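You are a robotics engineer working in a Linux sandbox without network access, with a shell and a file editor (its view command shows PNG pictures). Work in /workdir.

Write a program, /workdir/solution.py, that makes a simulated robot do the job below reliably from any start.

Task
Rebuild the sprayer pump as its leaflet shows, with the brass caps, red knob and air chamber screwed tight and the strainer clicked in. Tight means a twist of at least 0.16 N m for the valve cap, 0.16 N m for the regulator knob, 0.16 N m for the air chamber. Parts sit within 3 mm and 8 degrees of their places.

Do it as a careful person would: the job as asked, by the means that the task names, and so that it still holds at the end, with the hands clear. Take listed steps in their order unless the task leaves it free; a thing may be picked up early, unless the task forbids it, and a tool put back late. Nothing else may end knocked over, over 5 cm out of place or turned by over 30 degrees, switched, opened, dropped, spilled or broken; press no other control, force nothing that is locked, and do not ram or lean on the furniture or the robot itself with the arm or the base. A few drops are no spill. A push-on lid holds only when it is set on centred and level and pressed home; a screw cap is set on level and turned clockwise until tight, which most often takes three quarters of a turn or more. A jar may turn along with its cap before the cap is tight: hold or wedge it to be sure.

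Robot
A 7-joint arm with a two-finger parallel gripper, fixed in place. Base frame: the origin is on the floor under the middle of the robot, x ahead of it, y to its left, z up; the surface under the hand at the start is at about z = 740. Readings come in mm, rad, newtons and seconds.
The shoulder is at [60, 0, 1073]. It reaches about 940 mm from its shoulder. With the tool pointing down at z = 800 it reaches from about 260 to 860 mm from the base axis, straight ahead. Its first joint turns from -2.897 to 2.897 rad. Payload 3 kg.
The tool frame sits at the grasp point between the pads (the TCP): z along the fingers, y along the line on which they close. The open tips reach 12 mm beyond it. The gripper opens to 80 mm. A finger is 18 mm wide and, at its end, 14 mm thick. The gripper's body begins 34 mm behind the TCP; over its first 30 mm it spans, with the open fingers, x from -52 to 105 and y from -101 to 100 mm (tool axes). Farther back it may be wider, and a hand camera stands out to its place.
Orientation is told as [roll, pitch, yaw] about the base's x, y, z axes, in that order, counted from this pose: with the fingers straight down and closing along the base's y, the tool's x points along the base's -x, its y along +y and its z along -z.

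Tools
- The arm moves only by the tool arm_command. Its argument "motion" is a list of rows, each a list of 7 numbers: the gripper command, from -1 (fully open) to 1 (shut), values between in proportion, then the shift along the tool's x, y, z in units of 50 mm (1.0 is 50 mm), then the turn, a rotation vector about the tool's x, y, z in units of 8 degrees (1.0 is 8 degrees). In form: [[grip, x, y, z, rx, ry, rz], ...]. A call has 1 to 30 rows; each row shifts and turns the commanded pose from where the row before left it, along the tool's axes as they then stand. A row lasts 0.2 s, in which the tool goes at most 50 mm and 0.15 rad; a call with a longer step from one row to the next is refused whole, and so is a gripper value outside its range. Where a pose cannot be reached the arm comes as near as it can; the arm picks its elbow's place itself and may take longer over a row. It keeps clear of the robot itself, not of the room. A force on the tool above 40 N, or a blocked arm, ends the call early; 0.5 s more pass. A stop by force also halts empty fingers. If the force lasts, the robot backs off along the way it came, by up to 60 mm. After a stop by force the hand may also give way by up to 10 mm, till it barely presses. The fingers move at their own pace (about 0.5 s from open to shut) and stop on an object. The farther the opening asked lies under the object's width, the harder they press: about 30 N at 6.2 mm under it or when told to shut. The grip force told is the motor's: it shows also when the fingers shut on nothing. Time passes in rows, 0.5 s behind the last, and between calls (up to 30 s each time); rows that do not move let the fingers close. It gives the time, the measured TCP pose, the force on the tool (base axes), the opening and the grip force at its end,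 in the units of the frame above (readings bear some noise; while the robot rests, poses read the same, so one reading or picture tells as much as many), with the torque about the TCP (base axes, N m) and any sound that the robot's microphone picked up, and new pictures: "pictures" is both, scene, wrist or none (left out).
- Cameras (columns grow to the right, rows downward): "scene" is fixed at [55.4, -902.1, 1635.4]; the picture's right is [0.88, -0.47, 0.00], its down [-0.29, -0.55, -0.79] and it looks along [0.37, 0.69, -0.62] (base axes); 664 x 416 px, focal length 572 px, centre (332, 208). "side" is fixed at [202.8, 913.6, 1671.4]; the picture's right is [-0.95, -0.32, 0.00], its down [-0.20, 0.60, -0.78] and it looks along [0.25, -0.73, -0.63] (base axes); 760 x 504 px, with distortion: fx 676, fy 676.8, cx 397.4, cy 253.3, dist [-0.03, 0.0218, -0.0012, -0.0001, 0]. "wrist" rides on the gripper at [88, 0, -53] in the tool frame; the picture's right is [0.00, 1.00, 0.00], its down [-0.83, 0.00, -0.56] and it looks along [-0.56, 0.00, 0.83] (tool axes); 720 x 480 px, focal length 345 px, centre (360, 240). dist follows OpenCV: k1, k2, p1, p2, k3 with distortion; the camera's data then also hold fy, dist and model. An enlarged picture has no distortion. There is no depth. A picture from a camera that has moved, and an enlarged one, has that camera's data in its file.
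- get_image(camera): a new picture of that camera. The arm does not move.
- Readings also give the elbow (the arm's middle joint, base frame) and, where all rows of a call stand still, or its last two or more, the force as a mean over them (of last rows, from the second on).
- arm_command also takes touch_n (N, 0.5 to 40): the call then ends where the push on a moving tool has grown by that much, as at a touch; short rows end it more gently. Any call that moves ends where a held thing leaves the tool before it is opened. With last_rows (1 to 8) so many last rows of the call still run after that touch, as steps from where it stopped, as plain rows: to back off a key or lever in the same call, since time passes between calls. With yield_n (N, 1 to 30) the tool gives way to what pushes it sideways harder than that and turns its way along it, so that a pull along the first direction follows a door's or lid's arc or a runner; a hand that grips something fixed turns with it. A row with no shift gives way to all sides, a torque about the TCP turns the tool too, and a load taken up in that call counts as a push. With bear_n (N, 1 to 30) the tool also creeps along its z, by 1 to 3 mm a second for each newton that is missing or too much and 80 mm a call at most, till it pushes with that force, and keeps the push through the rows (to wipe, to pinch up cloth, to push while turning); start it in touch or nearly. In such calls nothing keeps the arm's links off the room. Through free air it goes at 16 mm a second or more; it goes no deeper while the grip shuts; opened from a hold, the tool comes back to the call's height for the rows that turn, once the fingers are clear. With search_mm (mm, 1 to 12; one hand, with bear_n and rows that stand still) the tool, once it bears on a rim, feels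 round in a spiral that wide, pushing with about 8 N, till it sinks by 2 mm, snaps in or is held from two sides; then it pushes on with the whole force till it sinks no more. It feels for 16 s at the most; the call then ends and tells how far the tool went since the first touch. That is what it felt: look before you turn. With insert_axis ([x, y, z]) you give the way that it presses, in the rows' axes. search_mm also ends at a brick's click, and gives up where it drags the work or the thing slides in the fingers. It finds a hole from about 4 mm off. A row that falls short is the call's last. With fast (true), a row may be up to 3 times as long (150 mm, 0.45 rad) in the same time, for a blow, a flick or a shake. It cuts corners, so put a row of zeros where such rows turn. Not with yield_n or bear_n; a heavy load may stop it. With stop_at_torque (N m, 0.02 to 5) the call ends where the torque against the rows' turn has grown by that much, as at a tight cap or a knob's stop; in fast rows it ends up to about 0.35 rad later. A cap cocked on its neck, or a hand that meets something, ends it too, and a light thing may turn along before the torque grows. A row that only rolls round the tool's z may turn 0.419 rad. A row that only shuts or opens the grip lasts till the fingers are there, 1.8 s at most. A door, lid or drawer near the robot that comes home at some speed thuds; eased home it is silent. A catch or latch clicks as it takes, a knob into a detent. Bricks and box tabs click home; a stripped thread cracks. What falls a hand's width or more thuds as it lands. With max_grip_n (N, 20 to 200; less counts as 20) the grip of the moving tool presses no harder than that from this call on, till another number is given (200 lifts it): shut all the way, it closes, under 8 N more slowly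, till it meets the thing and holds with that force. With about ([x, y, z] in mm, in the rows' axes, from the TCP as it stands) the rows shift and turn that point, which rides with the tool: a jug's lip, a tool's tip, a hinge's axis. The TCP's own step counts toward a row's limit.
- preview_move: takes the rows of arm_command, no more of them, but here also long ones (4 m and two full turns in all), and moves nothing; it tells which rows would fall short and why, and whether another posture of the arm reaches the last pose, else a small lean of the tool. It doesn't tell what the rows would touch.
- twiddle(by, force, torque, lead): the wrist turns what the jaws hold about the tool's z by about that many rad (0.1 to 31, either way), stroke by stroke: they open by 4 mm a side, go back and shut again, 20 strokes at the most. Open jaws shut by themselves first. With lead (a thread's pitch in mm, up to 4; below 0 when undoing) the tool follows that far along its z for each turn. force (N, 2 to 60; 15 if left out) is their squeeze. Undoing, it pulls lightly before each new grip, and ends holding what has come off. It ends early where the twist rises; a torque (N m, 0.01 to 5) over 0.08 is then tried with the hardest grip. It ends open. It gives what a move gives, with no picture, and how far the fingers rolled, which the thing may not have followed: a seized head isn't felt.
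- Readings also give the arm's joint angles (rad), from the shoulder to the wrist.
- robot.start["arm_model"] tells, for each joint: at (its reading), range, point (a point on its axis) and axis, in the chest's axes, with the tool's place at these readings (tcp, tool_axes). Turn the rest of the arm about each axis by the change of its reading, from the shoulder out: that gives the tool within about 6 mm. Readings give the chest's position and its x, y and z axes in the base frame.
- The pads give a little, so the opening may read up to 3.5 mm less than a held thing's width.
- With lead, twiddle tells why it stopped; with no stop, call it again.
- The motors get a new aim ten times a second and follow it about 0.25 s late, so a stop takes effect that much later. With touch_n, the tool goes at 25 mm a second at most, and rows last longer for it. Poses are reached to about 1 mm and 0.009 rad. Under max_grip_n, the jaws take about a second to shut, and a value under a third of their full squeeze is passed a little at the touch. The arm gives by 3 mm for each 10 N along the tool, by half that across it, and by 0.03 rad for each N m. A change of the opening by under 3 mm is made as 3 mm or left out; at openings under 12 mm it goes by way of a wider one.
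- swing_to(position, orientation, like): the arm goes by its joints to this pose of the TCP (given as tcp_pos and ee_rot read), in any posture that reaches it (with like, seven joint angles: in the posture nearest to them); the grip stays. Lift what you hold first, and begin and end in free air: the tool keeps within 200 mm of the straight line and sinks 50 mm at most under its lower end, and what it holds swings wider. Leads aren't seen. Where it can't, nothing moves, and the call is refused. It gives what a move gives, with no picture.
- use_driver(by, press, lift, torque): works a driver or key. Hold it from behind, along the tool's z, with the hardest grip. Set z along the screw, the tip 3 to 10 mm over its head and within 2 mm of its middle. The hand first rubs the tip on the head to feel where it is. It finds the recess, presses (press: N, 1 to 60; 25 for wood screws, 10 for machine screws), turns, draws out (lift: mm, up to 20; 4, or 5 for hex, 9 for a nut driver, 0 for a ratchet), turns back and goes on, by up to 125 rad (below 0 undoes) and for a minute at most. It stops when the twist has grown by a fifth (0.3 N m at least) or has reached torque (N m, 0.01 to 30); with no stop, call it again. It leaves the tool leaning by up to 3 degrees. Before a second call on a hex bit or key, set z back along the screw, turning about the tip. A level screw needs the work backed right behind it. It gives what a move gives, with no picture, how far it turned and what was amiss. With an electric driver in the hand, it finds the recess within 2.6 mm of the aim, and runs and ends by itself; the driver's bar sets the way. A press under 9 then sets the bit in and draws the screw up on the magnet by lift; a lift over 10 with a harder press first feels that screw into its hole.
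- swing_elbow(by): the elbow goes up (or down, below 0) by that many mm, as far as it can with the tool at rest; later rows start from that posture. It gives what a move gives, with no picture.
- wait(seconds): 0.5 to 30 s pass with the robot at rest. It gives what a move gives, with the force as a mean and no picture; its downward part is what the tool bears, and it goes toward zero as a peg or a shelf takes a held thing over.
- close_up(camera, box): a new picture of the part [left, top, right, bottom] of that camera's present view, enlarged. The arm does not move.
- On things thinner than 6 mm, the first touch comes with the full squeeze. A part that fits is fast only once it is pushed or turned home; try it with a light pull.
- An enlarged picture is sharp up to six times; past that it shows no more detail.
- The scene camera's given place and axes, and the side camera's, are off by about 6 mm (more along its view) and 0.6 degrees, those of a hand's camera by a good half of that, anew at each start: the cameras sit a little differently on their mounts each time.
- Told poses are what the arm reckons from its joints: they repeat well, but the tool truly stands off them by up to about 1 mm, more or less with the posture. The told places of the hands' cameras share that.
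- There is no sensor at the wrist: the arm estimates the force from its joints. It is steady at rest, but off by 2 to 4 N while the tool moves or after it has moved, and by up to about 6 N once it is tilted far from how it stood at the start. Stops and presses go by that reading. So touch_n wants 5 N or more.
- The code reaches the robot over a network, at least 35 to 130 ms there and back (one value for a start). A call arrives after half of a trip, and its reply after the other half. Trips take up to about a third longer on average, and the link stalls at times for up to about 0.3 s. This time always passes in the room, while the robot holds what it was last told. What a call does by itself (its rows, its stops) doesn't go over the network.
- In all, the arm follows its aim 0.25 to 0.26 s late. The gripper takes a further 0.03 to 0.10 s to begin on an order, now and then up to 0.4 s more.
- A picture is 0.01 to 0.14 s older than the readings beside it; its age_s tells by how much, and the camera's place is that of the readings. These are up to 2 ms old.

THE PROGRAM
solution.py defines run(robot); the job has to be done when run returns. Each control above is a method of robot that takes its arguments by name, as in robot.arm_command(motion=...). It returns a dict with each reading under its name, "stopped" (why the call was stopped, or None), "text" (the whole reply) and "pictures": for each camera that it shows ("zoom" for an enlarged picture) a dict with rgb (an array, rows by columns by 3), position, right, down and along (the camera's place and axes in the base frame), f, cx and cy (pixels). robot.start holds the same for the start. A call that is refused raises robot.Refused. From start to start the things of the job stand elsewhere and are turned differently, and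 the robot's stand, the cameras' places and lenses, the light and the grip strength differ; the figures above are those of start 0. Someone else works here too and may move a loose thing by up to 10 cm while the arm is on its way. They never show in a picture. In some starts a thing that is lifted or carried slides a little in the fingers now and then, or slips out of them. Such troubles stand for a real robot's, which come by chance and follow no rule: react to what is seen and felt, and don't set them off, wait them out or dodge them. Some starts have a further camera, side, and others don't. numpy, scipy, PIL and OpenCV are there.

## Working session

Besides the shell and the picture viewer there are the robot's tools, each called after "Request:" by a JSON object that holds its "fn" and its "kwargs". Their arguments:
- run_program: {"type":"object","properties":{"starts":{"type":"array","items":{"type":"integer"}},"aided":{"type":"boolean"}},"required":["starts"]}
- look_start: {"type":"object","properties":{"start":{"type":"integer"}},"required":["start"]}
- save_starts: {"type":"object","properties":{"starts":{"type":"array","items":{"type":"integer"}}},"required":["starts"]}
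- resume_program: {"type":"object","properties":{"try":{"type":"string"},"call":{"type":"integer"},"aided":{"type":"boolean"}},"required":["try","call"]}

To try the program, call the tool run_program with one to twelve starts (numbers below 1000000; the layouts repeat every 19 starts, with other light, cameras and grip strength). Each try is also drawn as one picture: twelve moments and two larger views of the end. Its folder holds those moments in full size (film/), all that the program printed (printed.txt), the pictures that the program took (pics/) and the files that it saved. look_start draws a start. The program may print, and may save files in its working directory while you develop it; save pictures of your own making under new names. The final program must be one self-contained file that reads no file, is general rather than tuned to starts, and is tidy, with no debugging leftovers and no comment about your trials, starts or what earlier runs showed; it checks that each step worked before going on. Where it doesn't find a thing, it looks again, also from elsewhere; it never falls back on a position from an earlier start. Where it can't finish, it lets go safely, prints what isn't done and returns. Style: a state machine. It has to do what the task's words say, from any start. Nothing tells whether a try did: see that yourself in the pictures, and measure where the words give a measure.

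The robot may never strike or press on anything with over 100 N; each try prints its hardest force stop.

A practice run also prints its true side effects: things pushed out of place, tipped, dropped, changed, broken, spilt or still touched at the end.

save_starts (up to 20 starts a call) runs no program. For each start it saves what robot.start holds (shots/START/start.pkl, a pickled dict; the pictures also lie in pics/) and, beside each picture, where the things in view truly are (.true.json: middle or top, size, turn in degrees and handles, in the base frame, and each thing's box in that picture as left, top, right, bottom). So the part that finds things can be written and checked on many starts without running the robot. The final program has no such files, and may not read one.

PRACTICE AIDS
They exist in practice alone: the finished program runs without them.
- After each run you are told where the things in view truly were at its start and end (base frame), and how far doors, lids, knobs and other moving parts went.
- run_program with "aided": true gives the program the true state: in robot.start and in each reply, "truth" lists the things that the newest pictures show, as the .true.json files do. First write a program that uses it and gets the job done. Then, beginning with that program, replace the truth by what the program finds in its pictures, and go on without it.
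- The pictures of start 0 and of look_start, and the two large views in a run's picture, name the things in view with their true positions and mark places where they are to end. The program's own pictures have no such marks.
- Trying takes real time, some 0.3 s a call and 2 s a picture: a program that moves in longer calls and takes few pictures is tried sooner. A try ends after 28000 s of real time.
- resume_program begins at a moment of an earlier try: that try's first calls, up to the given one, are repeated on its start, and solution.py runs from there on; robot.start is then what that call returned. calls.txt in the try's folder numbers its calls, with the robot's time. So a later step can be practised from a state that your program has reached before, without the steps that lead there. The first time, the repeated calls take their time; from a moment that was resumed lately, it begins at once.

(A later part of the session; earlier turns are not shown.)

```bash
cd /workdir && cat src/35_parts.py; cat dev/log.py; grep -n "FIT_HOLD" -A6 src/60_plan.py | head -60
```

```text
# ----------------------------------------------------------------------------------- the parts

def drum(radius, low, high, bevel=0.8):
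    return (low, radius - bevel), (low + bevel, radius), (high - bevel, radius), (high, radius - bevel)


def dome(radius, middle, rise, first=0.0):
    return tuple((middle + rise * np.sin(a), radius * np.cos(a)) for a in np.arange(first, 1.51, 0.25))


@dataclass(frozen=True, eq=False)
class Kind:
    """A body of revolution, told from the end that goes into the pump first: its foot."""
    name: str
    count: int
    pieces: tuple           # convex pieces: (colour, profile of (height, radius))
    faces: tuple = ()       # discs on its ends: (colour, height, radius, 1 if they face up, else -1)
    lean: float = 0.0       # how its axis rises when it lies on its side
    core: float = 1.0       # the share of its size that shows its colour; the rest mirrors the table

    @cached_property
    def profile(self):
        return np.concatenate([profile for _, profile in self.pieces])

    @cached_property
    def height(self):
        return self.profile[:, 0].max()

    @cached_property
    def radius(self):
        return self.profile[:, 1].max()


SEAT = Kind("valve seat", 4, (("blue", drum(11.0, 0.0, 9.0)),), (("any", 9.0, 5.5, 1), ("any", 0.0, 5.5, -1)))
BALL = Kind("valve ball", 4, (("steel", ((0.0, 0.1), *dome(8.0, 8.0, 8.0, first=-1.5), (16.0, 0.1))),), core=0.85)
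CAGE = Kind("valve cage", 3, (("steel", drum(11.0, 0.0, 22.3)),),
            (("white", 22.3, 10.3, 1), ("dark", 22.4, 4.0, 1), ("white", 0.0, 10.3, -1), ("steel", -0.1, 9.0, -1)))
CAP = Kind("valve cap", 3, (("brass", drum(18.3, 0.0, 22.0)),), (("gleam", 22.0, 17.3, 1),))
PLUNGER = Kind("regulator plunger", 1, (("brass", drum(10.8, 0.0, 10.5)), ("brass", drum(5.9, 9.5, 29.0))),
               (("gleam", 10.5, 10.0, 1), ("gleam", 29.0, 5.0, 1)), lean=-0.25)
SPRING = Kind("regulator spring", 1, (("steel", drum(10.3, 0.0, 22.0)),),
              (("hollow", 22.0, 7.5, 1), ("hollow", 0.0, 7.5, -1)), core=0.94)
KNOB = Kind("regulator knob", 1, (("red", drum(18.6, 0.0, 40.0)),))
STRAINER = Kind("strainer", 1, (("mesh", ((0.0, 1.0),) + drum(10.7, 1.6, 22.0)), ("green", drum(14.9, 21.2, 31.4)),
                                ("green", drum(6.5, 30.0, 52.3, bevel=1.4))), lean=0.2)
RING = Kind("sealing ring", 1, (("black", drum(19.9, 0.0, 4.0)),), (("any", 4.0, 15.5, 1),))
CHAMBER = Kind("air chamber", 1, (("steel", drum(20.8, 0.0, 13.5)),
                                  ("yellow", ((12.7, 21.0), (13.7, 21.9)) + dome(21.9, 59.4, 14.7))))
KINDS = (SEAT, BALL, CAGE, CAP, PLUNGER, SPRING, KNOB, STRAINER, RING, CHAMBER)


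@dataclass(eq=False)
class Part:
    kind: Kind
    centre: np.ndarray
    axis: np.ndarray        # from its foot to its top
    match: float = 0.0      # how well it fitted the picture that it was found in, up to 1
    trust: float = 0.0      # the same, weighed by how good a picture of it that was

    @classmethod
    def resting(cls, kind, spot, axis, floor):
        part = cls(kind, np.array(spot, float), np.array(axis, float))
        part.centre[2] += floor - part.bottom
        return part

    def at(self, height):
        """The point of the axis at a height over the foot."""
        return self.centre + self.axis * (height - self.kind.height / 2)

    @property
    def bottom(self):
        heights, radii = self.kind.profile.T
        return self.at(0.0)[2] + np.min(heights * self.axis[2] - radii * np.hypot(*self.axis[:2]))

    @property
    def upright(self):
        return self.axis[2] > 0.9

    @property
    def lying(self):
        return abs(self.axis[2]) < 0.7

    @property
    def inverted(self):
        return self.axis[2] < -0.9

    def laid(self):
        """Its axis once it has come to rest on its side."""
        return unit(at_height(self.axis, 0.0)) * np.cos(self.kind.lean) + UP * np.sin(self.kind.lean)

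    def rings(self, profile, count=32):
        """Points round the axis, for each (height, radius) of a profile."""
        x, y, z = self.axis
        side = unit(np.array([-z, 0.0, x] if abs(z) > 0.7 else [y, -x, 0.0]))
        spokes = circle(count)[:, :2] @ [side, np.cross(self.axis, side)]
        return np.concatenate([self.at(height) + radius * spokes for height, radius in profile])

    def points(self, count=16):
        return self.rings(self.kind.profile, count)

    def coloured(self, profile, count):
        """Rings round as much of it as shows its colour, which is its upper part."""
        top = at_height(self.centre, 2.0 * self.centre[2] - self.bottom)
        return top + (self.rings(profile, count) - top) * self.kind.core

    def layers(self, eye):
        """The colours and points of its pieces and of the faces turned to an eye, farthest first."""
        eye_height = (eye - self.at(0.0)) @ self.axis
        layers = [((profile[0][0] + profile[-1][0]) / 2, colour, profile) for colour, profile in self.kind.pieces]
        layers += [(height, colour, [(height, radius)]) for colour, height, radius, side in self.kind.faces
                   if (eye_height - height) * side > 0]
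        layers.sort(key=lambda layer: -abs(layer[0] - eye_height))
        return [(colour, self.coloured(profile, 24)) for _, colour, profile in layers]

    def outline(self, view, spacing=1.0):
        """Points along its outline in a view, their outward normals there and their colours."""
        shells = [self.coloured(profile, 48) for _, profile in self.kind.pieces]
        shells = [points[hull(view.project(points))] for points in shells]
        borders = [view.project(points).astype(np.float32) for points in shells]
        found = []
        for (colour, _), loop, border in zip(self.kind.pieces, shells, borders):
            loop = np.vstack([loop, loop[:1]])
            run = np.r_[0.0, np.cumsum(np.linalg.norm(np.diff(view.project(loop), axis=0), axis=1))]
            stations = np.arange(0.0, run[-1], spacing * view.scale(self.centre))
            points = np.column_stack([np.interp(stations, run, column) for column in loop.T])
            pixels = view.project(points)
            free = [all(other is border or cv2.pointPolygonTest(other, tuple(pixel), False) < 0 for other in borders)
                    for pixel in pixels]
            found.append((points[free], outward(pixels)[free], colour))
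        return found


def hull(pixels):
    return cv2.convexHull(pixels.astype(np.float32), returnPoints=False)[:, 0]


def paint(canvas, pixels, value=1):
    """Fills the convex hull of pixels."""
    border = np.clip(pixels[hull(pixels)], -1e6, 1e6)
    cv2.fillConvexPoly(canvas, np.round(border * 16).astype(np.int32), value, shift=4)
    return canvas

# ---- dev hooks
import pickle, traceback, zlib
_LOG=open('log.txt','w'); _TR=open('trace.txt','w'); _REC=[]; _SEARCH=[]
def L(*a): _LOG.write(' '.join(str(x) for x in a).replace(', ',',')+'\n'); _LOG.flush()
_print=print
def print(*a):
    if 'not done' not in str(a[0]): L('!!',_JOB[0].robot.n,*a); _print(str(a[0])[:110])
def PK(p,e='.png'): return {**p,'rgb':cv2.imencode(e,np.asarray(p['rgb'],np.uint8))[1]}
def R(x,n=1): return np.round(np.asarray(x,float),n).tolist()
KNOWN=('text','pictures','truth','stopped','joint angles','joints allow a turn about the tool\'s z of','elbow','chest position','chest axes','time_s','tcp_pos','ee_rot','wrist_force','ft_torque','opening','gripper_force','mean force','stops so far','strokes')
class Spy:
    def __init__(s,r): s.r=r; s.start=r.start; s.Refused=r.Refused; s.n=0; s.truth=[]
    def __getattr__(s,name):
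        def call(**k):
            rep=getattr(s.r,name)(**k); s.n+=1
            if rep.get('pictures'): s.truth=rep.get('truth') or []
            if 'tcp_pos' in rep:
                _TR.write(f"{s.n} {rep['time_s']} {name} {[a for a in k if a!='motion']} {rep['tcp_pos']} {rep['ee_rot']} o{rep['opening']} g{rep['gripper_force']} F{rep['wrist_force']} T{rep['ft_torque']} j{R(rep['joint angles'],2)}\n".replace(', ',',')); _TR.flush()
                ex={a:b for a,b in rep.items() if a not in KNOWN and not a.startswith('stopped in')}
                st=rep.get('stopped'); st=None if st and 'as much as was asked' in st else st
                if st or ex: L(f'  #{s.n} {name}',str(st)[:110],str(ex)[:260])
            return rep
        return call
def _near(job,kind,c):
    T=[t for t in job.robot.truth if t['name']==kind.name]
    t=min(T,key=lambda t:np.linalg.norm(np.array(t['centre'])-c)) if T else None
    return t if t and np.linalg.norm(np.array(t['centre'])-c)<40 else None
def _keep(self,what,p,v,t=None,**more):
    arm=self.arm; _REC.append(dict(what=what,n=self.robot.n,kind=p.kind.name,pic=PK(v.picture,'.jpg'),mount=self.mount,cast=self.cast,pos=arm.pos,axes=arm.axes,opening=arm.opening,centre=p.centre,axis=p.axis,truth=t,**more))
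def _note(self,what,sight=None):
    arm=self.arm; s=f'{what} z{arm.pos[2]:.1f} o{arm.opening} F{R(arm.force,0)}'
    if what=='pre':
        p=self.part; q,ag=fit_resting(p,[sight]); t=_near(self,q.kind,q.centre)
        s=f'pre {self.grasp.purpose.name} at{R(p.centre,0)} m{p.match:.2f} y{self.grasp.pose[3]-bearing(arm.pos):.1f} p{self.grasp.pose[4]:.1f} fit{R((q.centre-p.centre)[:2])} {ag:.2f} sh{sight.shown_share(p):.2f} co{sight.colour_share(p):.2f} truth{t and R(np.array(t["centre"])-p.centre)}'
        _keep(self,what,p,sight.view,t)
    if what=='exam':
        p=self.part; t=_near(self,p.kind,p.centre); _keep(self,what,p,sight.view,t)
        if p.upright and not (t and t['tilt']>20): return
        s=f'exam axis{R(p.axis)} m{p.match:.2f} truth{t and (R(np.array(t["centre"])-p.centre),t["tilt"])}'
    if what in ('over','down'):
        p=self.carried(); S=self.sight_of(p,8.0); t=_near(self,p.kind,p.centre)
        q,ag=fit_outline(p,[S],arm.axes.T[[0,2]],spread=1.0)
        s=f'{what} o{arm.opening} fit{R(((q.centre-p.centre)@arm.axes)[[0,2]])} {ag:.2f} sh{S.shown_share(p):.2f} co{S.colour_share(p):.2f} truth{t and (R((np.array(t["centre"])-p.centre)@arm.axes),t["tilt"])}'
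        _keep(self,what,p,S.view,t)
    if what.startswith('check'):
        p=self.fitted_part(); t=_near(self,p.kind,p.centre); s=f'{what} truth{t and (R(np.array(t["centre"])-p.centre),t["tilt"])}'
        _keep(self,'check',p,sight,t)
    if what=='search':
        views,cloud=sight; pump=self.bench.pump; m=None if cloud is None else cloud.mean(0)
        T=[(R(pump.local(np.array(t['centre'])),0),t['tilt']) for t in self.robot.truth if t['name']==self.part.kind.name and apart(t['centre'],pump.origin)<230 and not any(np.linalg.norm(t['centre']-f.centre)<3 for f in self.bench.fitted)]
        s=f'search {None if m is None else (len(cloud),R(pump.local(m),0))} truth{T}'.replace('.0','')
        _SEARCH.append(dict(n=self.robot.n,kind=self.part.kind.name,pics=[PK(v.picture) for v in views],mount=self.mount,cast=self.cast,fitted=[(p.kind.name,p.centre) for p in self.bench.fitted],loose=[(p.kind.name,p.centre,p.axis) for p in self.bench.loose],truth=T))
    if what=='ringfit': s=f'ringfit {R(self.bench.pump.local(self.part.centre))} tilt {np.degrees(np.arccos(self.part.axis[2])):.0f}'
    if what=='plan':
        g=self.grasp; s='plan '+(f'at{R(self.bench.pump.local(g.pose[:3]),0)} y{wrap(g.pose[3]-self.bench.pump.heading):.1f} p{g.pose[4]:.1f} w{g.span:.0f} o{g.opening}' if g else 'NONE')
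    if what.startswith('tight'): s+=f' twist {arm.reply["ft_torque"][2]:.2f}'
    L(f'{arm.reply["time_s"]:.0f}s #{self.robot.n}',(self.part.kind.name.split()[-1] if self.part else ''),s)
Job.note=_note
_JOB=[None]
def setup(job): pass
def run(robot):
    job=_JOB[0]=Job(Spy(robot)); job.seed=zlib.crc32(np.asarray(robot.start['pictures']['wrist']['rgb']).tobytes()); setup(job)
    try: job.run()
    except Exception: L(traceback.format_exc()); _print(traceback.format_exc()[-400:])
    L('END',len(job.todo))
    pickle.dump(_SEARCH[:14],open('search.pkl','wb'))
    pickle.dump(dict(rec=_REC,before=[PK(v.picture) for _,v in job.first_looks],pump=job.bench and (job.bench.pump.origin,job.bench.pump.heading),leaflet=job.bench and (job.bench.leaflet.foot,job.bench.leaflet.turn)),open('rec.pkl','wb'))
5:FIT_HOLD = {SEAT: (4.5, 22.0), BALL: (4.0, 16.0), CAGE: (15.5, 22.0), CAP: (6.0, 36.8), PLUNGER: (14.0, 11.8),
6-            SPRING: (8.0, 20.6), KNOB: (16.0, 37.0), STRAINER: (33.5, 13.0), RING: (6.0, 7.0), CHAMBER: (38.0, 43.8)}
7-RING_WALL = 16.3        # the ring is pinched by its wall, this far from its middle
8-# The stretch of each kind, along its axis, by which it is moved about the table.
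9-WAIST = {SEAT: (0.5, 8.5), BALL: (5.5, 10.5), CAGE: (1.0, 21.0), CAP: (1.0, 21.0), PLUNGER: (0.5, 10.0),
10-         SPRING: (1.0, 21.0), KNOB: (2.0, 38.0), STRAINER: (22.0, 31.0), RING: (0.0, 4.0), CHAMBER: (2.0, 58.0)}
11-# How far each kind may lean when it is let go and still come to stand, or to lie.
--
170:        tips, span = FIT_HOLD[part.kind]
171-        pos = part.at(max(tips, self.bench.pump.origin[2] + 1.3 - part.bottom) + TIP)
172-        return [Grasp(purpose, make_pose(pos + tool_axes(yaw)[:, 1] * aside, yaw), span, comfort(yaw), span)
173-                for yaw in yaws_round(pos) for aside in ((RING_WALL, -RING_WALL) if part.kind is RING else (0.0,))]
174-
175-    def slanted(self, part, purpose, comfort):
176-        """Grasps at any slant that take a part by its waist. To shift a lying one, they may be a little askew."""
```

```bash
cd /workdir && ls runs | tail -5; ls runs/062* ; grep -v '^  #' runs/062*/log.txt | cut -c1-200; grep -n "plunger\|spring" runs/061_start122/log.txt | cut -c1-170; sed -n 636,702p runs/061_start122/trace.txt | cut -c1-150
```

```text
060_start123
060_start124
061_start117
061_start122
062_start122
calls.txt
film
film.png
log.txt
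pics
printed.txt
solution.py
trace.txt
off 0 at[-0.1,0.2] held 0(0,0) released 7(-1,0) touched 7(-1,1)
off 0 at[-0.4,-0.1] held 3(0,-1) released 8(-1,0) touched 6(-1,1)
off 0 at[0.4,0.1] held 3(0,-1) released 5(-1,0) touched 7(-1,1) dragged 9(-1,1)
off 0.5 at[0.2,0.3] held 1(0,0) released 2(0,1) touched 6(1,1)
off 0.5 at[-0.1,0.2] held 7(1,0) released 7(1,0) touched 5(1,1)
off 0.5 at[0.1,0.4] held 6(1,0) released 6(1,0) touched 6(1,1) dragged 9(1,-1)
off 1.0 at[-0.1,0.7] held 5(1,1) released 5(1,1) touched 5(1,1)
off 1.0 at[-0.4,0.3] held 5(1,0) released 5(1,0) touched 5(1,0)
off 1.0 at[0.4,0.5] held 6(2,0) released 1(1,0) touched 4(1,0) dragged 9(1,1)
off 1.6 at[-0.6,0.7] held 5(1,1) released 5(1,1) touched 7(1,1)
off 1.6 at[0.6,-0.9] held 7(2,-1) released 5(1,0) touched 6(1,0)
off 1.6 at[-0.1,0.7] held 7(1,1) released 7(1,1) touched 5(1,0) dragged 13(1,-2)
off 2.5 at[-1.6,-0.7] held 0(0,0) released 3(0,-1) touched 4(1,0)
off 2.5 at[1.5,0.4] held 2(2,0) released 8(1,0) touched 7(1,0)
off 2.5 at[-0.4,1.1] held 4(0,1) released 3(0,1) touched 2(0,1) dragged 13(0,2)
off 3.5 at[-0.2,-3.3] held 6(1,-4) released 62(4,7) touched 61(4,7)
no hold
111:1086s #628 plunger pre FIT at[504.0,215.0,754.0] m0.94 y0.1 p0.0 fit[0.1,0.3] 0.93 sh1.00 co0.98 truth[1.1,0.5,-0.2]
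112:1095s #635 plunger over o10.9 fit[-0.2,-0.0] 0.70 sh0.54 co0.94 truth([-0.1,-0.3,-0.4],0)
113:1102s #640 plunger in high -0.4 z809.6 o10.9 F[0.0,2.0,7.0]
114:1110s #646 plunger touch 0.3 z824.8 o0.0 F[2.0,1.0,6.0]
115:TILT plunger plunger ([-0.0,0.5,-0.0],6)
116:1129s #659 spring pre SHIFT at[874.0,211.0,751.0] m0.87 y2.5 p0.8 fit[0.2,-0.5] 0.79 sh1.00 co0.81 truth[0.5,-0.7,0.3]
117:1142s #667 spring down o20.3 fit[-0.2,0.2] 0.57 sh0.94 co0.67 truth([0.1,-0.4,0.4],0)
118:1161s #678 spring pre FIT at[577.0,110.0,751.0] m0.88 y-0.3 p0.0 fit[-0.5,0.1] 0.89 sh1.00 co1.00 truth[0.8,-0.2,0.3]
119:1170s #686 spring over o19.9 fit[0.0,-0.0] 0.76 sh0.44 co0.98 truth([-0.3,-0.4,-0.8],0)
120:1181s #694 spring in high -0.9 z812.7 o19.9 F[1.0,-1.0,5.0]
121:1188s #699 spring touch -0.2 z827.8 o0.0 F[2.0,-2.0,5.0]
122:TILT spring spring ([-1.0,0.5,-1.0],7)
123:TILT spring plunger ([-0.0,-0.5,-0.0],7)
144:TILT knob plunger ([-0.0,-0.5,-0.0],7)
145:TILT knob spring ([-1.0,0.5,-1.0],7)
756 1295.0 arm_command [] [697.1,12.7,815.5] [0.0,0.002,1.379] o46.0 g0.1 F[0.6,0.2,0.6] T[-0.11,0.06,0.12] j[-0.18,0.64,0.21,1.86,-0.21,0.66,-1.23]
757 1302.5 twiddle ['by','force','torque','lead'] [697.6,12.4,815.0] [0.0,0.002,-0.848] o57.3 g0.1 F[-1.3,1.5,0.3] T[-0.14,-0.07,0.01] j[0.22,0.64,-0.
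758 1303.7 arm_command [] [697.6,12.4,815.0] [0.0,0.002,-0.848] o46.4 g0.1 F[-1.0,1.6,0.5] T[-0.15,-0.08,0.02] j[0.22,0.64,-0.21,1.86,0.21,0.66,0.74]
759 1306.1 arm_command [] [697.1,12.1,815.0] [0.009,0.002,1.391] o46.4 g0.0 F[1.7,0.8,0.4] T[-0.05,0.27,0.02] j[-0.19,0.65,0.22,1.86,-0.22,0.67,-1.23]
760 1313.6 twiddle ['by','force','torque','lead'] [697.1,12.7,814.6] [0.0,0.007,-0.848] o56.9 g0.1 F[2.4,0.1,-0.4] T[-0.02,0.06,-0.01] j[0.21,0.64,-0.
761 1314.4 arm_command [] [697.1,12.7,814.7] [0.0,0.007,-0.848] o46.0 g0.0 F[2.3,-0.2,-0.4] T[0.03,0.09,0.0] j[0.21,0.64,-0.2,1.86,0.2,0.66,0.74]
762 1316.8 arm_command [] [697.2,12.4,814.7] [0.003,-0.004,1.393] o46.0 g0.1 F[-0.3,-0.1,0.0] T[0.15,0.1,0.11] j[-0.2,0.65,0.23,1.86,-0.22,0.66,-1.23]
763 1324.2 twiddle ['by','force','torque','lead'] [697.4,12.3,814.3] [0.0,0.002,-0.84] o57.7 g0.0 F[1.5,-0.9,0.9] T[0.17,0.06,-0.01] j[0.2,0.64,-0.19,
764 1325.2 arm_command [] [697.4,12.3,814.3] [0.0,0.002,-0.84] o45.6 g0.1 F[1.3,-0.6,1.0] T[0.12,0.02,0.0] j[0.2,0.64,-0.19,1.86,0.19,0.65,0.74]
765 1327.6 arm_command [] [698.0,13.0,813.5] [0.009,-0.001,1.396] o45.6 g0.1 F[0.6,-0.7,1.1] T[-0.03,-0.03,0.02] j[-0.21,0.65,0.24,1.85,-0.23,0.67,-1.
766 1335.2 twiddle ['by','force','torque','lead'] [698.1,11.9,812.9] [-0.004,0.007,-0.829] o57.7 g0.1 F[0.0,0.2,2.6] T[-0.02,0.12,0.06] j[0.19,0.65,-0
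767 1336.1 arm_command [] [698.1,11.9,813.0] [-0.004,0.007,-0.829] o46.0 g0.1 F[-0.1,0.2,2.6] T[0.0,0.09,0.05] j[0.19,0.65,-0.18,1.86,0.18,0.66,0.73]
768 1338.5 arm_command [] [698.0,13.1,813.5] [0.003,-0.002,1.4] o46.0 g0.2 F[0.8,0.9,0.9] T[-0.2,0.18,0.02] j[-0.22,0.65,0.25,1.86,-0.24,0.66,-1.23]
769 1346.0 twiddle ['by','force','torque','lead'] [697.9,12.1,812.9] [0.0,0.002,-0.829] o57.3 g0.0 F[1.2,1.4,3.3] T[-0.34,0.16,0.03] j[0.19,0.65,-0.18
770 1347.0 arm_command [] [697.9,12.1,812.9] [0.0,0.002,-0.829] o46.0 g0.0 F[1.1,1.7,3.3] T[-0.36,0.15,0.04] j[0.19,0.65,-0.18,1.86,0.18,0.65,0.73]
771 1349.3 arm_command [] [697.4,12.1,812.6] [0.009,0.0,1.403] o46.0 g0.1 F[-0.3,0.9,3.5] T[-0.13,0.19,0.18] j[-0.22,0.66,0.25,1.85,-0.24,0.67,-1.23]
772 1357.1 twiddle ['by','force','torque','lead'] [697.4,12.8,812.3] [-0.005,0.009,-0.831] o57.3 g0.1 F[1.1,-0.2,1.5] T[0.21,0.1,-0.11] j[0.18,0.65,-0
773 1358.1 arm_command [] [697.4,12.8,812.3] [-0.005,0.009,-0.831] o46.4 g0.1 F[1.0,-0.3,1.5] T[0.23,0.12,-0.15] j[0.18,0.65,-0.17,1.85,0.18,0.66,0.74
774 1360.5 arm_command [] [697.7,13.0,812.0] [0.005,0.0,1.41] o46.4 g0.2 F[0.6,-0.3,1.0] T[-0.03,0.1,0.09] j[-0.22,0.66,0.26,1.85,-0.25,0.66,-1.23]
775 1368.0 twiddle ['by','force','torque','lead'] [697.8,12.4,811.5] [0.001,0.004,-0.817] o57.7 g0.0 F[0.0,-0.9,2.1] T[0.21,-0.03,0.21] j[0.18,0.65,-0
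776 1369.0 arm_command [] [697.7,12.4,811.5] [0.001,0.004,-0.817] o46.0 g0.0 F[0.1,-1.1,2.1] T[0.22,-0.02,0.21] j[0.18,0.65,-0.17,1.86,0.17,0.65,0.72]
777 1371.4 arm_command [] [697.9,12.7,811.6] [0.005,0.005,1.408] o46.0 g0.1 F[-0.6,0.9,0.5] T[-0.15,-0.17,-0.01] j[-0.22,0.66,0.26,1.85,-0.26,0.66,-1.
778 1379.2 twiddle ['by','force','torque','lead'] [697.7,12.4,811.0] [0.0,0.003,-0.817] o57.7 g0.2 F[-1.4,1.4,2.2] T[-0.04,-0.15,0.2] j[0.18,0.65,-0.1
779 1380.2 arm_command [] [697.7,12.3,811.0] [0.0,0.003,-0.817] o45.6 g0.2 F[-1.3,1.3,2.3] T[-0.06,-0.17,0.2] j[0.18,0.65,-0.16,1.86,0.17,0.65,0.73]
780 1382.5 arm_command [] [697.6,11.4,810.6] [0.009,0.002,1.412] o45.6 g0.1 F[1.3,-0.3,0.5] T[-0.06,0.27,0.35] j[-0.23,0.66,0.26,1.85,-0.26,0.67,-1.23
781 1390.3 twiddle ['by','force','torque','lead'] [698.0,12.5,810.0] [-0.005,0.005,-0.822] o56.9 g0.1 F[-0.9,0.3,1.4] T[-0.02,-0.06,0.1] j[0.18,0.65,-
782 1391.3 arm_command [] [698.0,12.5,810.1] [-0.005,0.005,-0.822] o46.0 g0.0 F[-0.9,0.0,1.4] T[-0.01,-0.04,0.1] j[0.18,0.65,-0.17,1.86,0.17,0.65,0.74
783 1393.6 arm_command [] [697.8,12.2,810.2] [0.009,-0.002,1.419] o46.0 g0.1 F[1.3,0.2,0.6] T[-0.19,0.05,0.17] j[-0.24,0.66,0.26,1.85,-0.26,0.67,-1.24
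784 1408.8 twiddle ['by','force','torque','lead'] [698.0,12.5,810.2] [0.0,0.004,-0.395] o57.7 g0.0 F[1.5,0.5,0.6] T[0.05,0.31,0.04] j[0.1,0.64,-0.08,1
785 1410.2 arm_command [] [697.9,12.4,810.2] [0.0,0.004,-0.393] o37.8 g37.9 F[1.6,0.3,0.6] T[0.03,0.31,0.03] j[0.1,0.64,-0.08,1.86,0.08,0.64,0.36]
786 1411.4 arm_command [] [697.9,12.4,810.3] [0.0,0.003,-0.395] o37.8 g38.0 F[1.6,0.0,0.5] T[0.05,0.34,0.29] j[0.1,0.64,-0.08,1.86,0.08,0.64,0.36]
787 1412.4 arm_command [] [697.9,12.4,810.3] [0.0,0.004,-0.403] o45.6 g0.0 F[1.9,0.7,0.5] T[-0.05,0.36,0.07] j[0.1,0.64,-0.08,1.86,0.09,0.64,0.37]
788 1413.7 arm_command [] [697.2,12.3,849.7] [0.0,0.004,-0.403] o45.6 g0.2 F[-0.6,0.5,0.0] T[-0.07,-0.28,-0.11] j[0.1,0.56,-0.09,1.87,0.08,0.71,0.37]
789 1414.5 swing_to ['position','like','orientation'] [697.4,12.2,849.6] [0.0,0.004,-0.394] o45.6 g0.0 F[-0.2,0.2,-0.1] T[-0.16,-0.13,-0.08] j[0.1,0.5
790 1416.1 arm_command [] [697.0,12.0,849.5] [0.0,0.004,-0.394] o0.0 g30.3 F[0.7,0.1,0.4] T[-0.11,-0.07,-0.01] j[0.1,0.56,-0.09,1.87,0.08,0.71,0.36]
791 1419.1 arm_command ['touch_n'] [697.2,12.0,833.7] [0.0,0.004,-0.394] o0.0 g29.3 F[-0.5,1.4,1.2] T[-0.35,0.03,0.23] j[0.1,0.6,-0.09,1.87,0.08,0.68,
792 1420.1 arm_command [] [697.2,12.0,833.7] [0.0,0.002,-0.394] o0.0 g28.7 F[-0.5,1.4,3.3] T[-0.39,0.05,0.19] j[0.1,0.6,-0.09,1.87,0.08,0.68,0.36]
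793 1421.2 arm_command [] [697.4,12.4,847.4] [0.0,0.004,-0.394] o0.0 g29.3 F[-0.5,0.8,1.5] T[0.02,-0.02,-0.16] j[0.1,0.57,-0.09,1.87,0.08,0.7,0.36]
794 1422.0 swing_to ['position','like','orientation'] [697.4,12.5,847.2] [0.0,0.004,-0.394] o0.0 g29.7 F[-0.4,0.8,1.4] T[0.03,-0.01,-0.15] j[0.1,0.57,
795 1423.2 arm_command [] [696.7,12.1,888.7] [0.0,0.002,-0.394] o0.0 g30.1 F[-0.5,1.7,1.6] T[-0.21,0.03,0.08] j[0.11,0.49,-0.09,1.87,0.07,0.78,0.37]
796 1425.6 arm_command [] [759.7,-13.8,915.1] [-0.003,0.298,-0.393] o59.7 g0.0 F[1.0,-0.8,1.6] T[0.08,-0.02,-0.03] j[-0.01,0.84,-0.06,1.17,0.14,1.42,0
798 1429.3 arm_command [] [580.0,-284.4,873.2] [0.003,0.299,-0.424] o59.7 g0.1 F[-0.6,0.8,1.3] T[-0.04,-0.14,0.08] j[-0.31,0.55,-0.21,1.78,0.1,1.11,-0
799 1430.5 arm_command [] [580.3,-284.0,868.9] [0.003,0.299,-0.424] o59.7 g0.0 F[-0.6,0.5,1.3] T[-0.07,-0.07,0.23] j[-0.31,0.56,-0.21,1.79,0.1,1.11,-0
802 1435.9 arm_command [] [519.4,-261.5,803.8] [0.005,-0.398,-1.419] o41.7 g0.0 F[0.6,0.9,1.3] T[-0.24,0.31,-0.12] j[0.33,0.58,-0.72,2.42,0.11,0.09,1.
803 1437.0 arm_command [] [519.4,-261.0,788.6] [0.003,-0.398,-1.417] o41.7 g0.1 F[-0.8,2.0,2.6] T[-0.16,0.07,0.09] j[0.29,0.62,-0.67,2.4,0.13,0.06,1.0
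805 1439.3 arm_command ['touch_n'] [519.5,-261.2,758.0] [0.003,-0.398,-1.419] o41.7 g0.1 F[2.0,-0.2,0.0] T[-0.09,0.49,-0.06] j[0.22,0.7,-0.6,2.37,0.14
806 1440.3 arm_command [] [519.3,-261.2,756.1] [0.003,-0.398,-1.419] o41.7 g0.0 F[1.8,0.2,-0.5] T[-0.24,0.44,0.0] j[0.22,0.7,-0.59,2.37,0.15,0.0,1.04]
807 1441.5 arm_command [] [519.3,-261.2,756.1] [0.003,-0.398,-1.419] o28.9 g26.3 F[2.0,0.2,-0.5] T[-0.23,0.46,0.01] j[0.22,0.7,-0.59,2.37,0.15,0.0,1.0
808 1442.4 arm_command [] [519.0,-261.0,767.8] [0.003,-0.398,-1.419] o28.9 g26.5 F[0.7,1.0,-0.6] T[-0.34,0.38,-0.11] j[0.24,0.67,-0.62,2.38,0.14,0.02,
809 1443.7 arm_command [] [518.7,-261.0,807.4] [0.003,-0.398,-1.417] o28.9 g26.4 F[0.0,-0.9,-0.4] T[0.03,0.07,-0.04] j[0.34,0.57,-0.73,2.42,0.12,0.1,1
810 1446.8 arm_command [] [529.3,-241.4,816.0] [0.004,0.974,-1.44] o28.9 g26.0 F[2.1,-0.1,3.8] T[-0.61,-0.35,0.59] j[-0.59,0.76,-0.12,1.7,0.66,1.55,0.
811 1448.4 arm_command [] [528.7,-240.5,776.5] [0.004,0.974,-1.44] o28.9 g26.5 F[1.7,0.0,3.3] T[-0.54,-0.56,0.66] j[-0.6,0.84,-0.11,1.67,0.67,1.5,0.37
813 1450.6 arm_command ['touch_n'] [528.9,-240.6,766.8] [0.002,0.974,-1.44] o28.9 g26.5 F[0.7,-0.7,1.6] T[-0.16,-0.45,0.59] j[-0.6,0.87,-0.11,1.66,0.6
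814 1451.6 arm_command [] [528.9,-240.6,766.9] [0.004,0.974,-1.44] o44.1 g0.1 F[0.6,-1.0,1.7] T[-0.16,-0.5,0.56] j[-0.6,0.87,-0.11,1.66,0.68,1.5,0.37]
815 1453.2 arm_command [] [528.5,-241.2,812.1] [0.004,0.972,-1.44] o44.1 g0.0 F[1.6,1.0,2.2] T[-0.43,-0.35,0.28] j[-0.59,0.77,-0.12,1.7,0.66,1.54,0.4]
816 1454.1 arm_command [] [528.6,-240.7,817.6] [0.002,0.974,-1.442] o44.1 g0.1 F[2.3,1.5,2.2] T[-0.35,-0.29,0.37] j[-0.59,0.76,-0.12,1.7,0.66,1.55,0.4
817 1457.7 arm_command [] [592.1,-266.0,869.2] [0.0,0.304,-0.391] o60.1 g0.0 F[1.6,1.9,0.0] T[-0.51,0.03,0.04] j[-0.35,0.56,-0.12,1.77,0.05,1.12,-0.1]
820 1460.4 arm_command [] [528.2,-240.3,842.6] [-0.003,0.0,-0.389] o25.0 g0.1 F[0.8,-0.8,-0.5] T[0.03,-0.04,0.1] j[-0.34,0.33,-0.12,2.31,0.08,0.51,-0.
821 1462.0 arm_command [] [528.3,-240.5,809.7] [-0.003,0.002,-0.389] o25.0 g0.1 F[0.0,-0.4,1.7] T[0.14,-0.17,0.28] j[-0.35,0.41,-0.11,2.29,0.1,0.44,-0
823 1463.9 arm_command ['touch_n'] [528.5,-240.2,787.0] [-0.003,0.002,-0.389] o25.0 g0.1 F[0.5,-0.1,1.3] T[-0.1,0.08,0.14] j[-0.36,0.47,-0.1,2.28,0.11
824 1464.9 arm_command [] [528.4,-240.5,785.1] [-0.003,0.002,-0.389] o25.0 g0.0 F[0.2,-0.1,0.4] T[-0.02,0.08,0.2] j[-0.36,0.48,-0.1,2.28,0.11,0.39,-0.
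825 1465.8 arm_command [] [528.5,-240.6,785.5] [-0.003,0.002,-0.389] o12.1 g23.0 F[0.3,-1.2,0.9] T[0.15,0.21,0.16] j[-0.36,0.48,-0.1,2.28,0.11,0.39,-0
826 1466.7 arm_command [] [528.7,-240.8,797.2] [-0.003,0.002,-0.389] o12.1 g23.0 F[1.2,-0.5,0.6] T[-0.21,0.07,-0.02] j[-0.36,0.44,-0.1,2.29,0.1,0.42,-
827 1467.9 arm_command [] [528.6,-240.5,834.7] [-0.003,0.002,-0.389] o12.1 g23.0 F[0.9,-1.2,0.8] T[0.06,0.06,0.0] j[-0.34,0.35,-0.12,2.3,0.08,0.49,-0.
828 1470.7 arm_command [] [697.8,-131.4,844.9] [0.002,0.0,-0.293] o12.1 g22.7 F[-0.4,0.9,0.3] T[-0.19,-0.06,0.11] j[-0.16,0.61,-0.05,1.81,0.05,0.72,0.
830 1472.1 arm_command ['touch_n'] [698.0,-131.6,834.1] [0.002,0.002,-0.293] o12.1 g22.8 F[-0.2,0.4,0.9] T[-0.05,-0.18,0.29] j[-0.16,0.63,-0.05,1.81,0
831 1473.1 arm_command [] [698.0,-131.7,834.5] [0.002,0.0,-0.293] o12.1 g22.9 F[-0.1,0.5,0.7] T[-0.08,-0.17,0.29] j[-0.16,0.63,-0.05,1.81,0.05,0.7,0.0
```

```bash
cd /workdir; cat src/10_core.py src/30_view.py src/40_pump.py
```

```text
"""Rebuilds the sprayer pump from its loose parts, in the order of its leaflet.

Lengths are in mm, angles in rad. The tool is always held with its closing axis level, so that
its orientation is a yaw about the vertical and a pitch about that axis (above 0: camera side up).
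"""
from dataclasses import dataclass, field, replace
from enum import Enum, auto
from functools import cached_property, lru_cache
from itertools import islice, product

import cv2
import numpy as np
from scipy.ndimage import gaussian_filter1d, map_coordinates
from scipy.optimize import least_squares
from scipy.spatial import cKDTree
from scipy.spatial.transform import Rotation

# ------------------------------------------------------------------------------------ geometry

UP = np.array([0.0, 0.0, 1.0])
TABLE_Z = 740.0
SHOULDER_X = 60.0
YAW_MIDDLE = 0.78                       # the middle of the last joint's range, counted from the arm's bearing
CAMERA_AT = np.array([88.0, 0.0, -53.0])
CAMERA_AXES = np.array([[0.0, -0.827, -0.562], [1.0, 0.0, 0.0], [0.0, -0.562, 0.827]])
TIP = 12.0                              # how far the fingertips reach beyond the TCP


def unit(v):
    return v / np.linalg.norm(v, axis=-1, keepdims=True)


def wrap(angle):
    return (angle + np.pi) % (2 * np.pi) - np.pi


def level(angle):
    """The level unit vector of a bearing."""
    return np.array([np.cos(angle), np.sin(angle), 0.0])


def turn_z(angle):
    c, s = np.cos(angle), np.sin(angle)
    return np.array([[c, -s, 0.0], [s, c, 0.0], [0.0, 0.0, 1.0]])


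def tool_axes(yaw, pitch=0.0):
    c, s = np.cos(pitch), np.sin(pitch)
    return turn_z(yaw) @ np.array([[-c, 0.0, -s], [0.0, 1.0, 0.0], [s, 0.0, -c]])


def bearing(point):
    return np.arctan2(point[1], point[0] - SHOULDER_X)


def at_height(point, z):
    return np.array([point[0], point[1], z], float)


def apart(a, b):
    """The level distance of two points."""
    return float(np.hypot(a[0] - b[0], a[1] - b[1]))


def circle(count):
    angles = np.arange(count) * 2 * np.pi / count
    return np.column_stack([np.cos(angles), np.sin(angles), np.zeros(count)])


def corners(low, high):
    return np.array([(x, y, z) for x in (low[0], high[0]) for y in (low[1], high[1]) for z in (low[2], high[2])], float)


def lattice(low, high, spacing):
    """Points all over the surface of a box."""
    ticks = [np.linspace(a, b, int(np.ceil((b - a) / spacing)) + 1) for a, b in zip(low, high)]
    points = np.stack(np.meshgrid(*ticks), axis=-1).reshape(-1, 3)
    return points[np.any((points == low) | (points == high), axis=1)]


def make_pose(pos, yaw, pitch=0.0):
    return np.array([*pos, yaw, pitch], float)


def raised(pose, by):
    return pose + (0.0, 0.0, by, 0.0, 0.0)


def camera_pose(eye, yaw, pitch=0.0):
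    """The pose that puts the hand camera at eye."""
    return make_pose(eye - tool_axes(yaw, pitch) @ CAMERA_AT, yaw, pitch)


class Trouble(Exception):
    """A step did not go as planned."""


# ------------------------------------------------------------------------------------ pictures

WOOD_TINT = np.array([0.24, -0.29])     # log(red / green), log(blue / green) of the table's top


class View:
    """A picture with its camera. mount is the camera's shift and turn from its told pose."""

    def __init__(self, picture, mount=np.zeros(6), cast=np.zeros(2)):
        self.picture, self.cast = picture, cast
        self.rgb = np.asarray(picture["rgb"], np.float32)
        self.height, self.width = self.rgb.shape[:2]
        self.f, self.centre = picture["f"], np.array([picture["cx"], picture["cy"]]) - 0.5
        u, _, vt = np.linalg.svd(np.column_stack([picture[key] for key in ("right", "down", "along")]))
        self.told = u @ vt
        self.remount(mount)

    def remount(self, mount):
        self.eye = self.picture["position"] + self.told @ mount[:3]
        self.axes = self.told @ Rotation.from_rotvec(mount[3:]).as_matrix()

    def project(self, points):
        seen = (points - self.eye) @ self.axes
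        return self.centre + self.f * seen[..., :2] / np.maximum(seen[..., 2:], 1.0)

    def rays(self, pixels):
        flat = (np.asarray(pixels, float) - self.centre) / self.f
        return np.concatenate([flat, np.ones_like(flat[..., :1])], axis=-1) @ self.axes.T

    def on_plane(self, pixels, z):
        rays = self.rays(pixels)
        return self.eye + rays * (z - self.eye[2]) / np.minimum(rays[..., 2:], -1e-3)

    def grid(self):
        return np.stack(np.meshgrid(np.arange(self.width), np.arange(self.height)), axis=-1)

    def scale(self, point):
        """Pixels to the millimetre at a point."""
        return self.f / max((point - self.eye) @ self.axes[:, 2], 1.0)

    def shows(self, pixels, margin=2.0):
        return np.all((pixels > margin) & (pixels < np.array([self.width, self.height]) - 1 - margin), axis=-1)

    def tints(self, blur=0.8):
        """Redness, blueness (both without the camera's cast) and brightness of each pixel."""
        logs = np.log(cv2.GaussianBlur(self.rgb, (0, 0), blur) + 8.0)
        return logs[..., 0] - logs[..., 1] - self.cast[0], logs[..., 2] - logs[..., 1] - self.cast[1], logs[..., 1]

    def colour_cast(self):
        red, blue, _ = self.tints()
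        wood = (abs(red - WOOD_TINT[0]) < 0.13) & (abs(blue - WOOD_TINT[1]) < 0.18)
        return self.cast + [np.median(red[wood]), np.median(blue[wood])] - WOOD_TINT


def sample(image, pixels):
    return map_coordinates(image, [pixels[..., 1], pixels[..., 0]], order=1, mode="nearest")


def outward(ring):
    """The outward normals of a closed, convex line of pixels."""
    tangents = np.roll(ring, -1, axis=0) - np.roll(ring, 1, axis=0)
    normals = unit(np.column_stack([tangents[:, 1], -tangents[:, 0]]) + 1e-9)
    return normals * np.sign(np.sum((ring - ring.mean(axis=0)) * normals))


def probe(image, pixels, normals, reach, blur, ridge=False):
    """Finds the steepest rise, or the brightest ridge, within reach along each normal.

    Gives the pixels found and their strength, which is 0 where there is no peak within reach.
    """
    step, pad = 0.25, int(12 * blur)
    offsets = np.arange(-int(reach / step) - pad, int(reach / step) + pad + 1) * step
    profiles = sample(image, pixels[:, None] + normals[:, None] * offsets[:, None])
    response = gaussian_filter1d(profiles, blur / step, axis=1, order=1) * blur / step
    if ridge:
        response = -np.gradient(response, axis=1) * blur / step
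    response = response[:, pad:-pad]
    best = response.argmax(axis=1)
    strength = response.max(axis=1) * ((best > 0) & (best < response.shape[1] - 1))
    return pixels + normals * offsets[pad:-pad][best][:, None], strength


# ------------------------------------------------------------------------------------ the pump

# The pump's frame: origin on the table under its middle, x from the valve row to the back row.
PORTS = {"valve 1": (-34.0, 64.0, 47.0), "valve 2": (-34.0, 0.0, 47.0), "valve 3": (-34.0, -64.0, 47.0),
         "regulator": (34.0, 72.0, 55.0), "chamber": (34.0, 0.0, 47.0), "inlet": (34.0, -72.0, 47.0)}
BORE_FLOOR, BORE_RADIUS, RIM_RADIUS, DRAIN_RADIUS, NECK_RADIUS = 22.2, 12.0, 13.0, 4.3, 15.0
PLATE = (61.0, 111.0, 6.0)              # half length, half width, height


@dataclass
class Pump:
    origin: np.ndarray
    heading: float

    def place(self, local):
        return self.origin + np.asarray(local, float) @ turn_z(self.heading).T

    def local(self, point):
        return (point - self.origin) @ turn_z(self.heading)

    def rim(self, port):
        return self.place(PORTS[port])


def spot_pump(view):
    """The best match of a red plate with six brass necks in a picture: (score, Pump)."""
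    cell, half = 4.0, 34
    red, blue, _ = view.tints()
    xs, ys = np.arange(100.0, 1100.0, cell), np.arange(-900.0, 900.0, cell)
    ground = np.stack(np.meshgrid(xs, ys, [0.0], indexing="ij"), axis=-1)[:, :, 0]

    def from_above(mask, height):
        pixels = view.project(ground + UP * (TABLE_Z + height))
        return sample(mask.astype(np.float32), pixels) * view.shows(pixels)

    reds = from_above((red > 0.6) & (blue > -0.5), PLATE[2])
    brass = from_above((blue < -0.6) & (red < 0.75), 42.0)
    span = np.arange(-half, half + 1) * cell
    patch = np.stack(np.meshgrid(span, span, [0.0], indexing="ij"), axis=-1)[:, :, 0]
    best = (0.0, None)
    for heading in np.radians(np.arange(-180, 180, 4)):
        x, y, _ = np.moveaxis(patch @ turn_z(heading), -1, 0)
        port = np.min([np.hypot(x - px, y - py) for px, py, _ in PORTS.values()], axis=0)
        edge = np.maximum(abs(x) - PLATE[0], abs(y) - PLATE[1])
        scores = []
        for image, inside, around in ((brass, port < 14, (port > 22) & (edge < 0)),
                                      (reds, (edge < 0) & (edge > -12), (edge < -24) | ((edge > 6) & (edge < 18)))):
            kernel = inside / inside.sum() - around / around.sum()
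            scores.append(np.maximum(cv2.filter2D(image, -1, kernel.astype(np.float32)), 0.0))
        facing = np.cos(np.arctan2(ground[..., 1], ground[..., 0]) - heading) > 0
        score = np.sqrt(scores[0] * scores[1]) * facing
        i, j = np.unravel_index(score.argmax(), score.shape)
        if score[i, j] > best[0]:
            best = (float(score[i, j]), Pump(ground[i, j] + UP * TABLE_Z, heading))
    return best


def drain_holes(view, pump):
    """Pairs of a port's name and the pixel of the dark hole in its floor."""
    _, blue, light = view.tints()
    size = DRAIN_RADIUS * view.scale(pump.origin)
    brass = cv2.blur((blue < -0.4).astype(np.float32), (int(4 * size), int(4 * size)))
    dark = (blue > -0.35) & (light < np.median(light) - 0.35)
    _, _, stats, middles = cv2.connectedComponentsWithStats(dark.astype(np.uint8))
    pairs = []
    for (_, _, w, h, area), middle in zip(stats[1:], middles[1:]):
        if 1.3 < area / size ** 2 < 5.5 and max(w, h) < 3.2 * size and sample(brass, middle[None])[0] > 0.5:
            spot = view.on_plane(middle, pump.origin[2] + BORE_FLOOR)
            pairs += [(port, middle) for port in PORTS if apart(pump.rim(port), spot) < 25.0]
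    return pairs


def port_edges(view, pump, reach, drains):
    """Points of the ports' rims and floor holes (pump's frame), their pixels and the normals there."""
    grey = cv2.GaussianBlur(view.rgb[..., :2].mean(axis=2), (0, 0), 0.7)
    scale, found = view.scale(pump.origin), []
    for x, y, top in PORTS.values():
        for height, radius in [(top, RIM_RADIUS)] + [(BORE_FLOOR, DRAIN_RADIUS)] * drains:
            local = np.array([x, y, height]) + radius * circle(40)
            points = pump.place(local)
            pixels = view.project(points)
            normals, is_rim = outward(pixels), height == top
            seen, strength = probe(grey, pixels, normals, reach * scale, 0.4 * scale, ridge=is_rim)
            good = view.shows(pixels, 8.0) & (strength > 4.0)
            if not is_rim:
                rim = pump.place((x, y, top))
                good &= np.linalg.norm(view.on_plane(pixels, rim[2]) - rim, axis=1) < BORE_RADIUS - 1.0
            found.append((local[good], seen[good], normals[good] / scale))
    return [np.concatenate(column) for column in zip(*found)]


def calibrate(views, pump):
    """Fits the pump's pose and the hand camera's mount to views of the empty ports.

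    Gives the pump, the mount and the share of the edge points that agree with them.
    """
    def unpack(values):
        for view in views:
            view.remount(values[:6])
        return Pump(values[6:9], values[9])

    def fit(values, misses, spread):
        def residuals(v):
            priors = np.r_[v[:3] / 4.0, v[3:6] / 0.007, (v[8] - TABLE_Z) / 1.0]
            return np.concatenate(misses(unpack(v)) + [priors * spread])
        return least_squares(residuals, values, loss="soft_l1", f_scale=spread,
                             x_scale=[1, 1, 1, 0.003, 0.003, 0.003, 1, 1, 1, 0.01])

    holes = [(view, port, pixel) for view in views for port, pixel in drain_holes(view, pump)]
    if len({port for _, port, _ in holes}) < 4 or len({id(view) for view, _, _ in holes}) < 3:
        raise Trouble("the ports' floors are not to be seen")
    result = fit(np.r_[np.zeros(6), pump.origin, pump.heading], lambda p: [
        (view.project(p.place((*PORTS[port][:2], BORE_FLOOR))) - pixel) / view.scale(p.origin)
        for view, port, pixel in holes], 0.5)
    for reach in (2.5, 1.5, 1.0, 1.0):
        pump = unpack(result.x)
        edges = [port_edges(view, pump, reach, drains=True) for view in views]
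        result = fit(result.x, lambda p: [np.sum((view.project(p.place(local)) - seen) * normals, axis=1)
                                          for view, (local, seen, normals) in zip(views, edges)], 0.2)
    return unpack(result.x), result.x[:6], float(np.mean(abs(result.fun) < 0.3))
```

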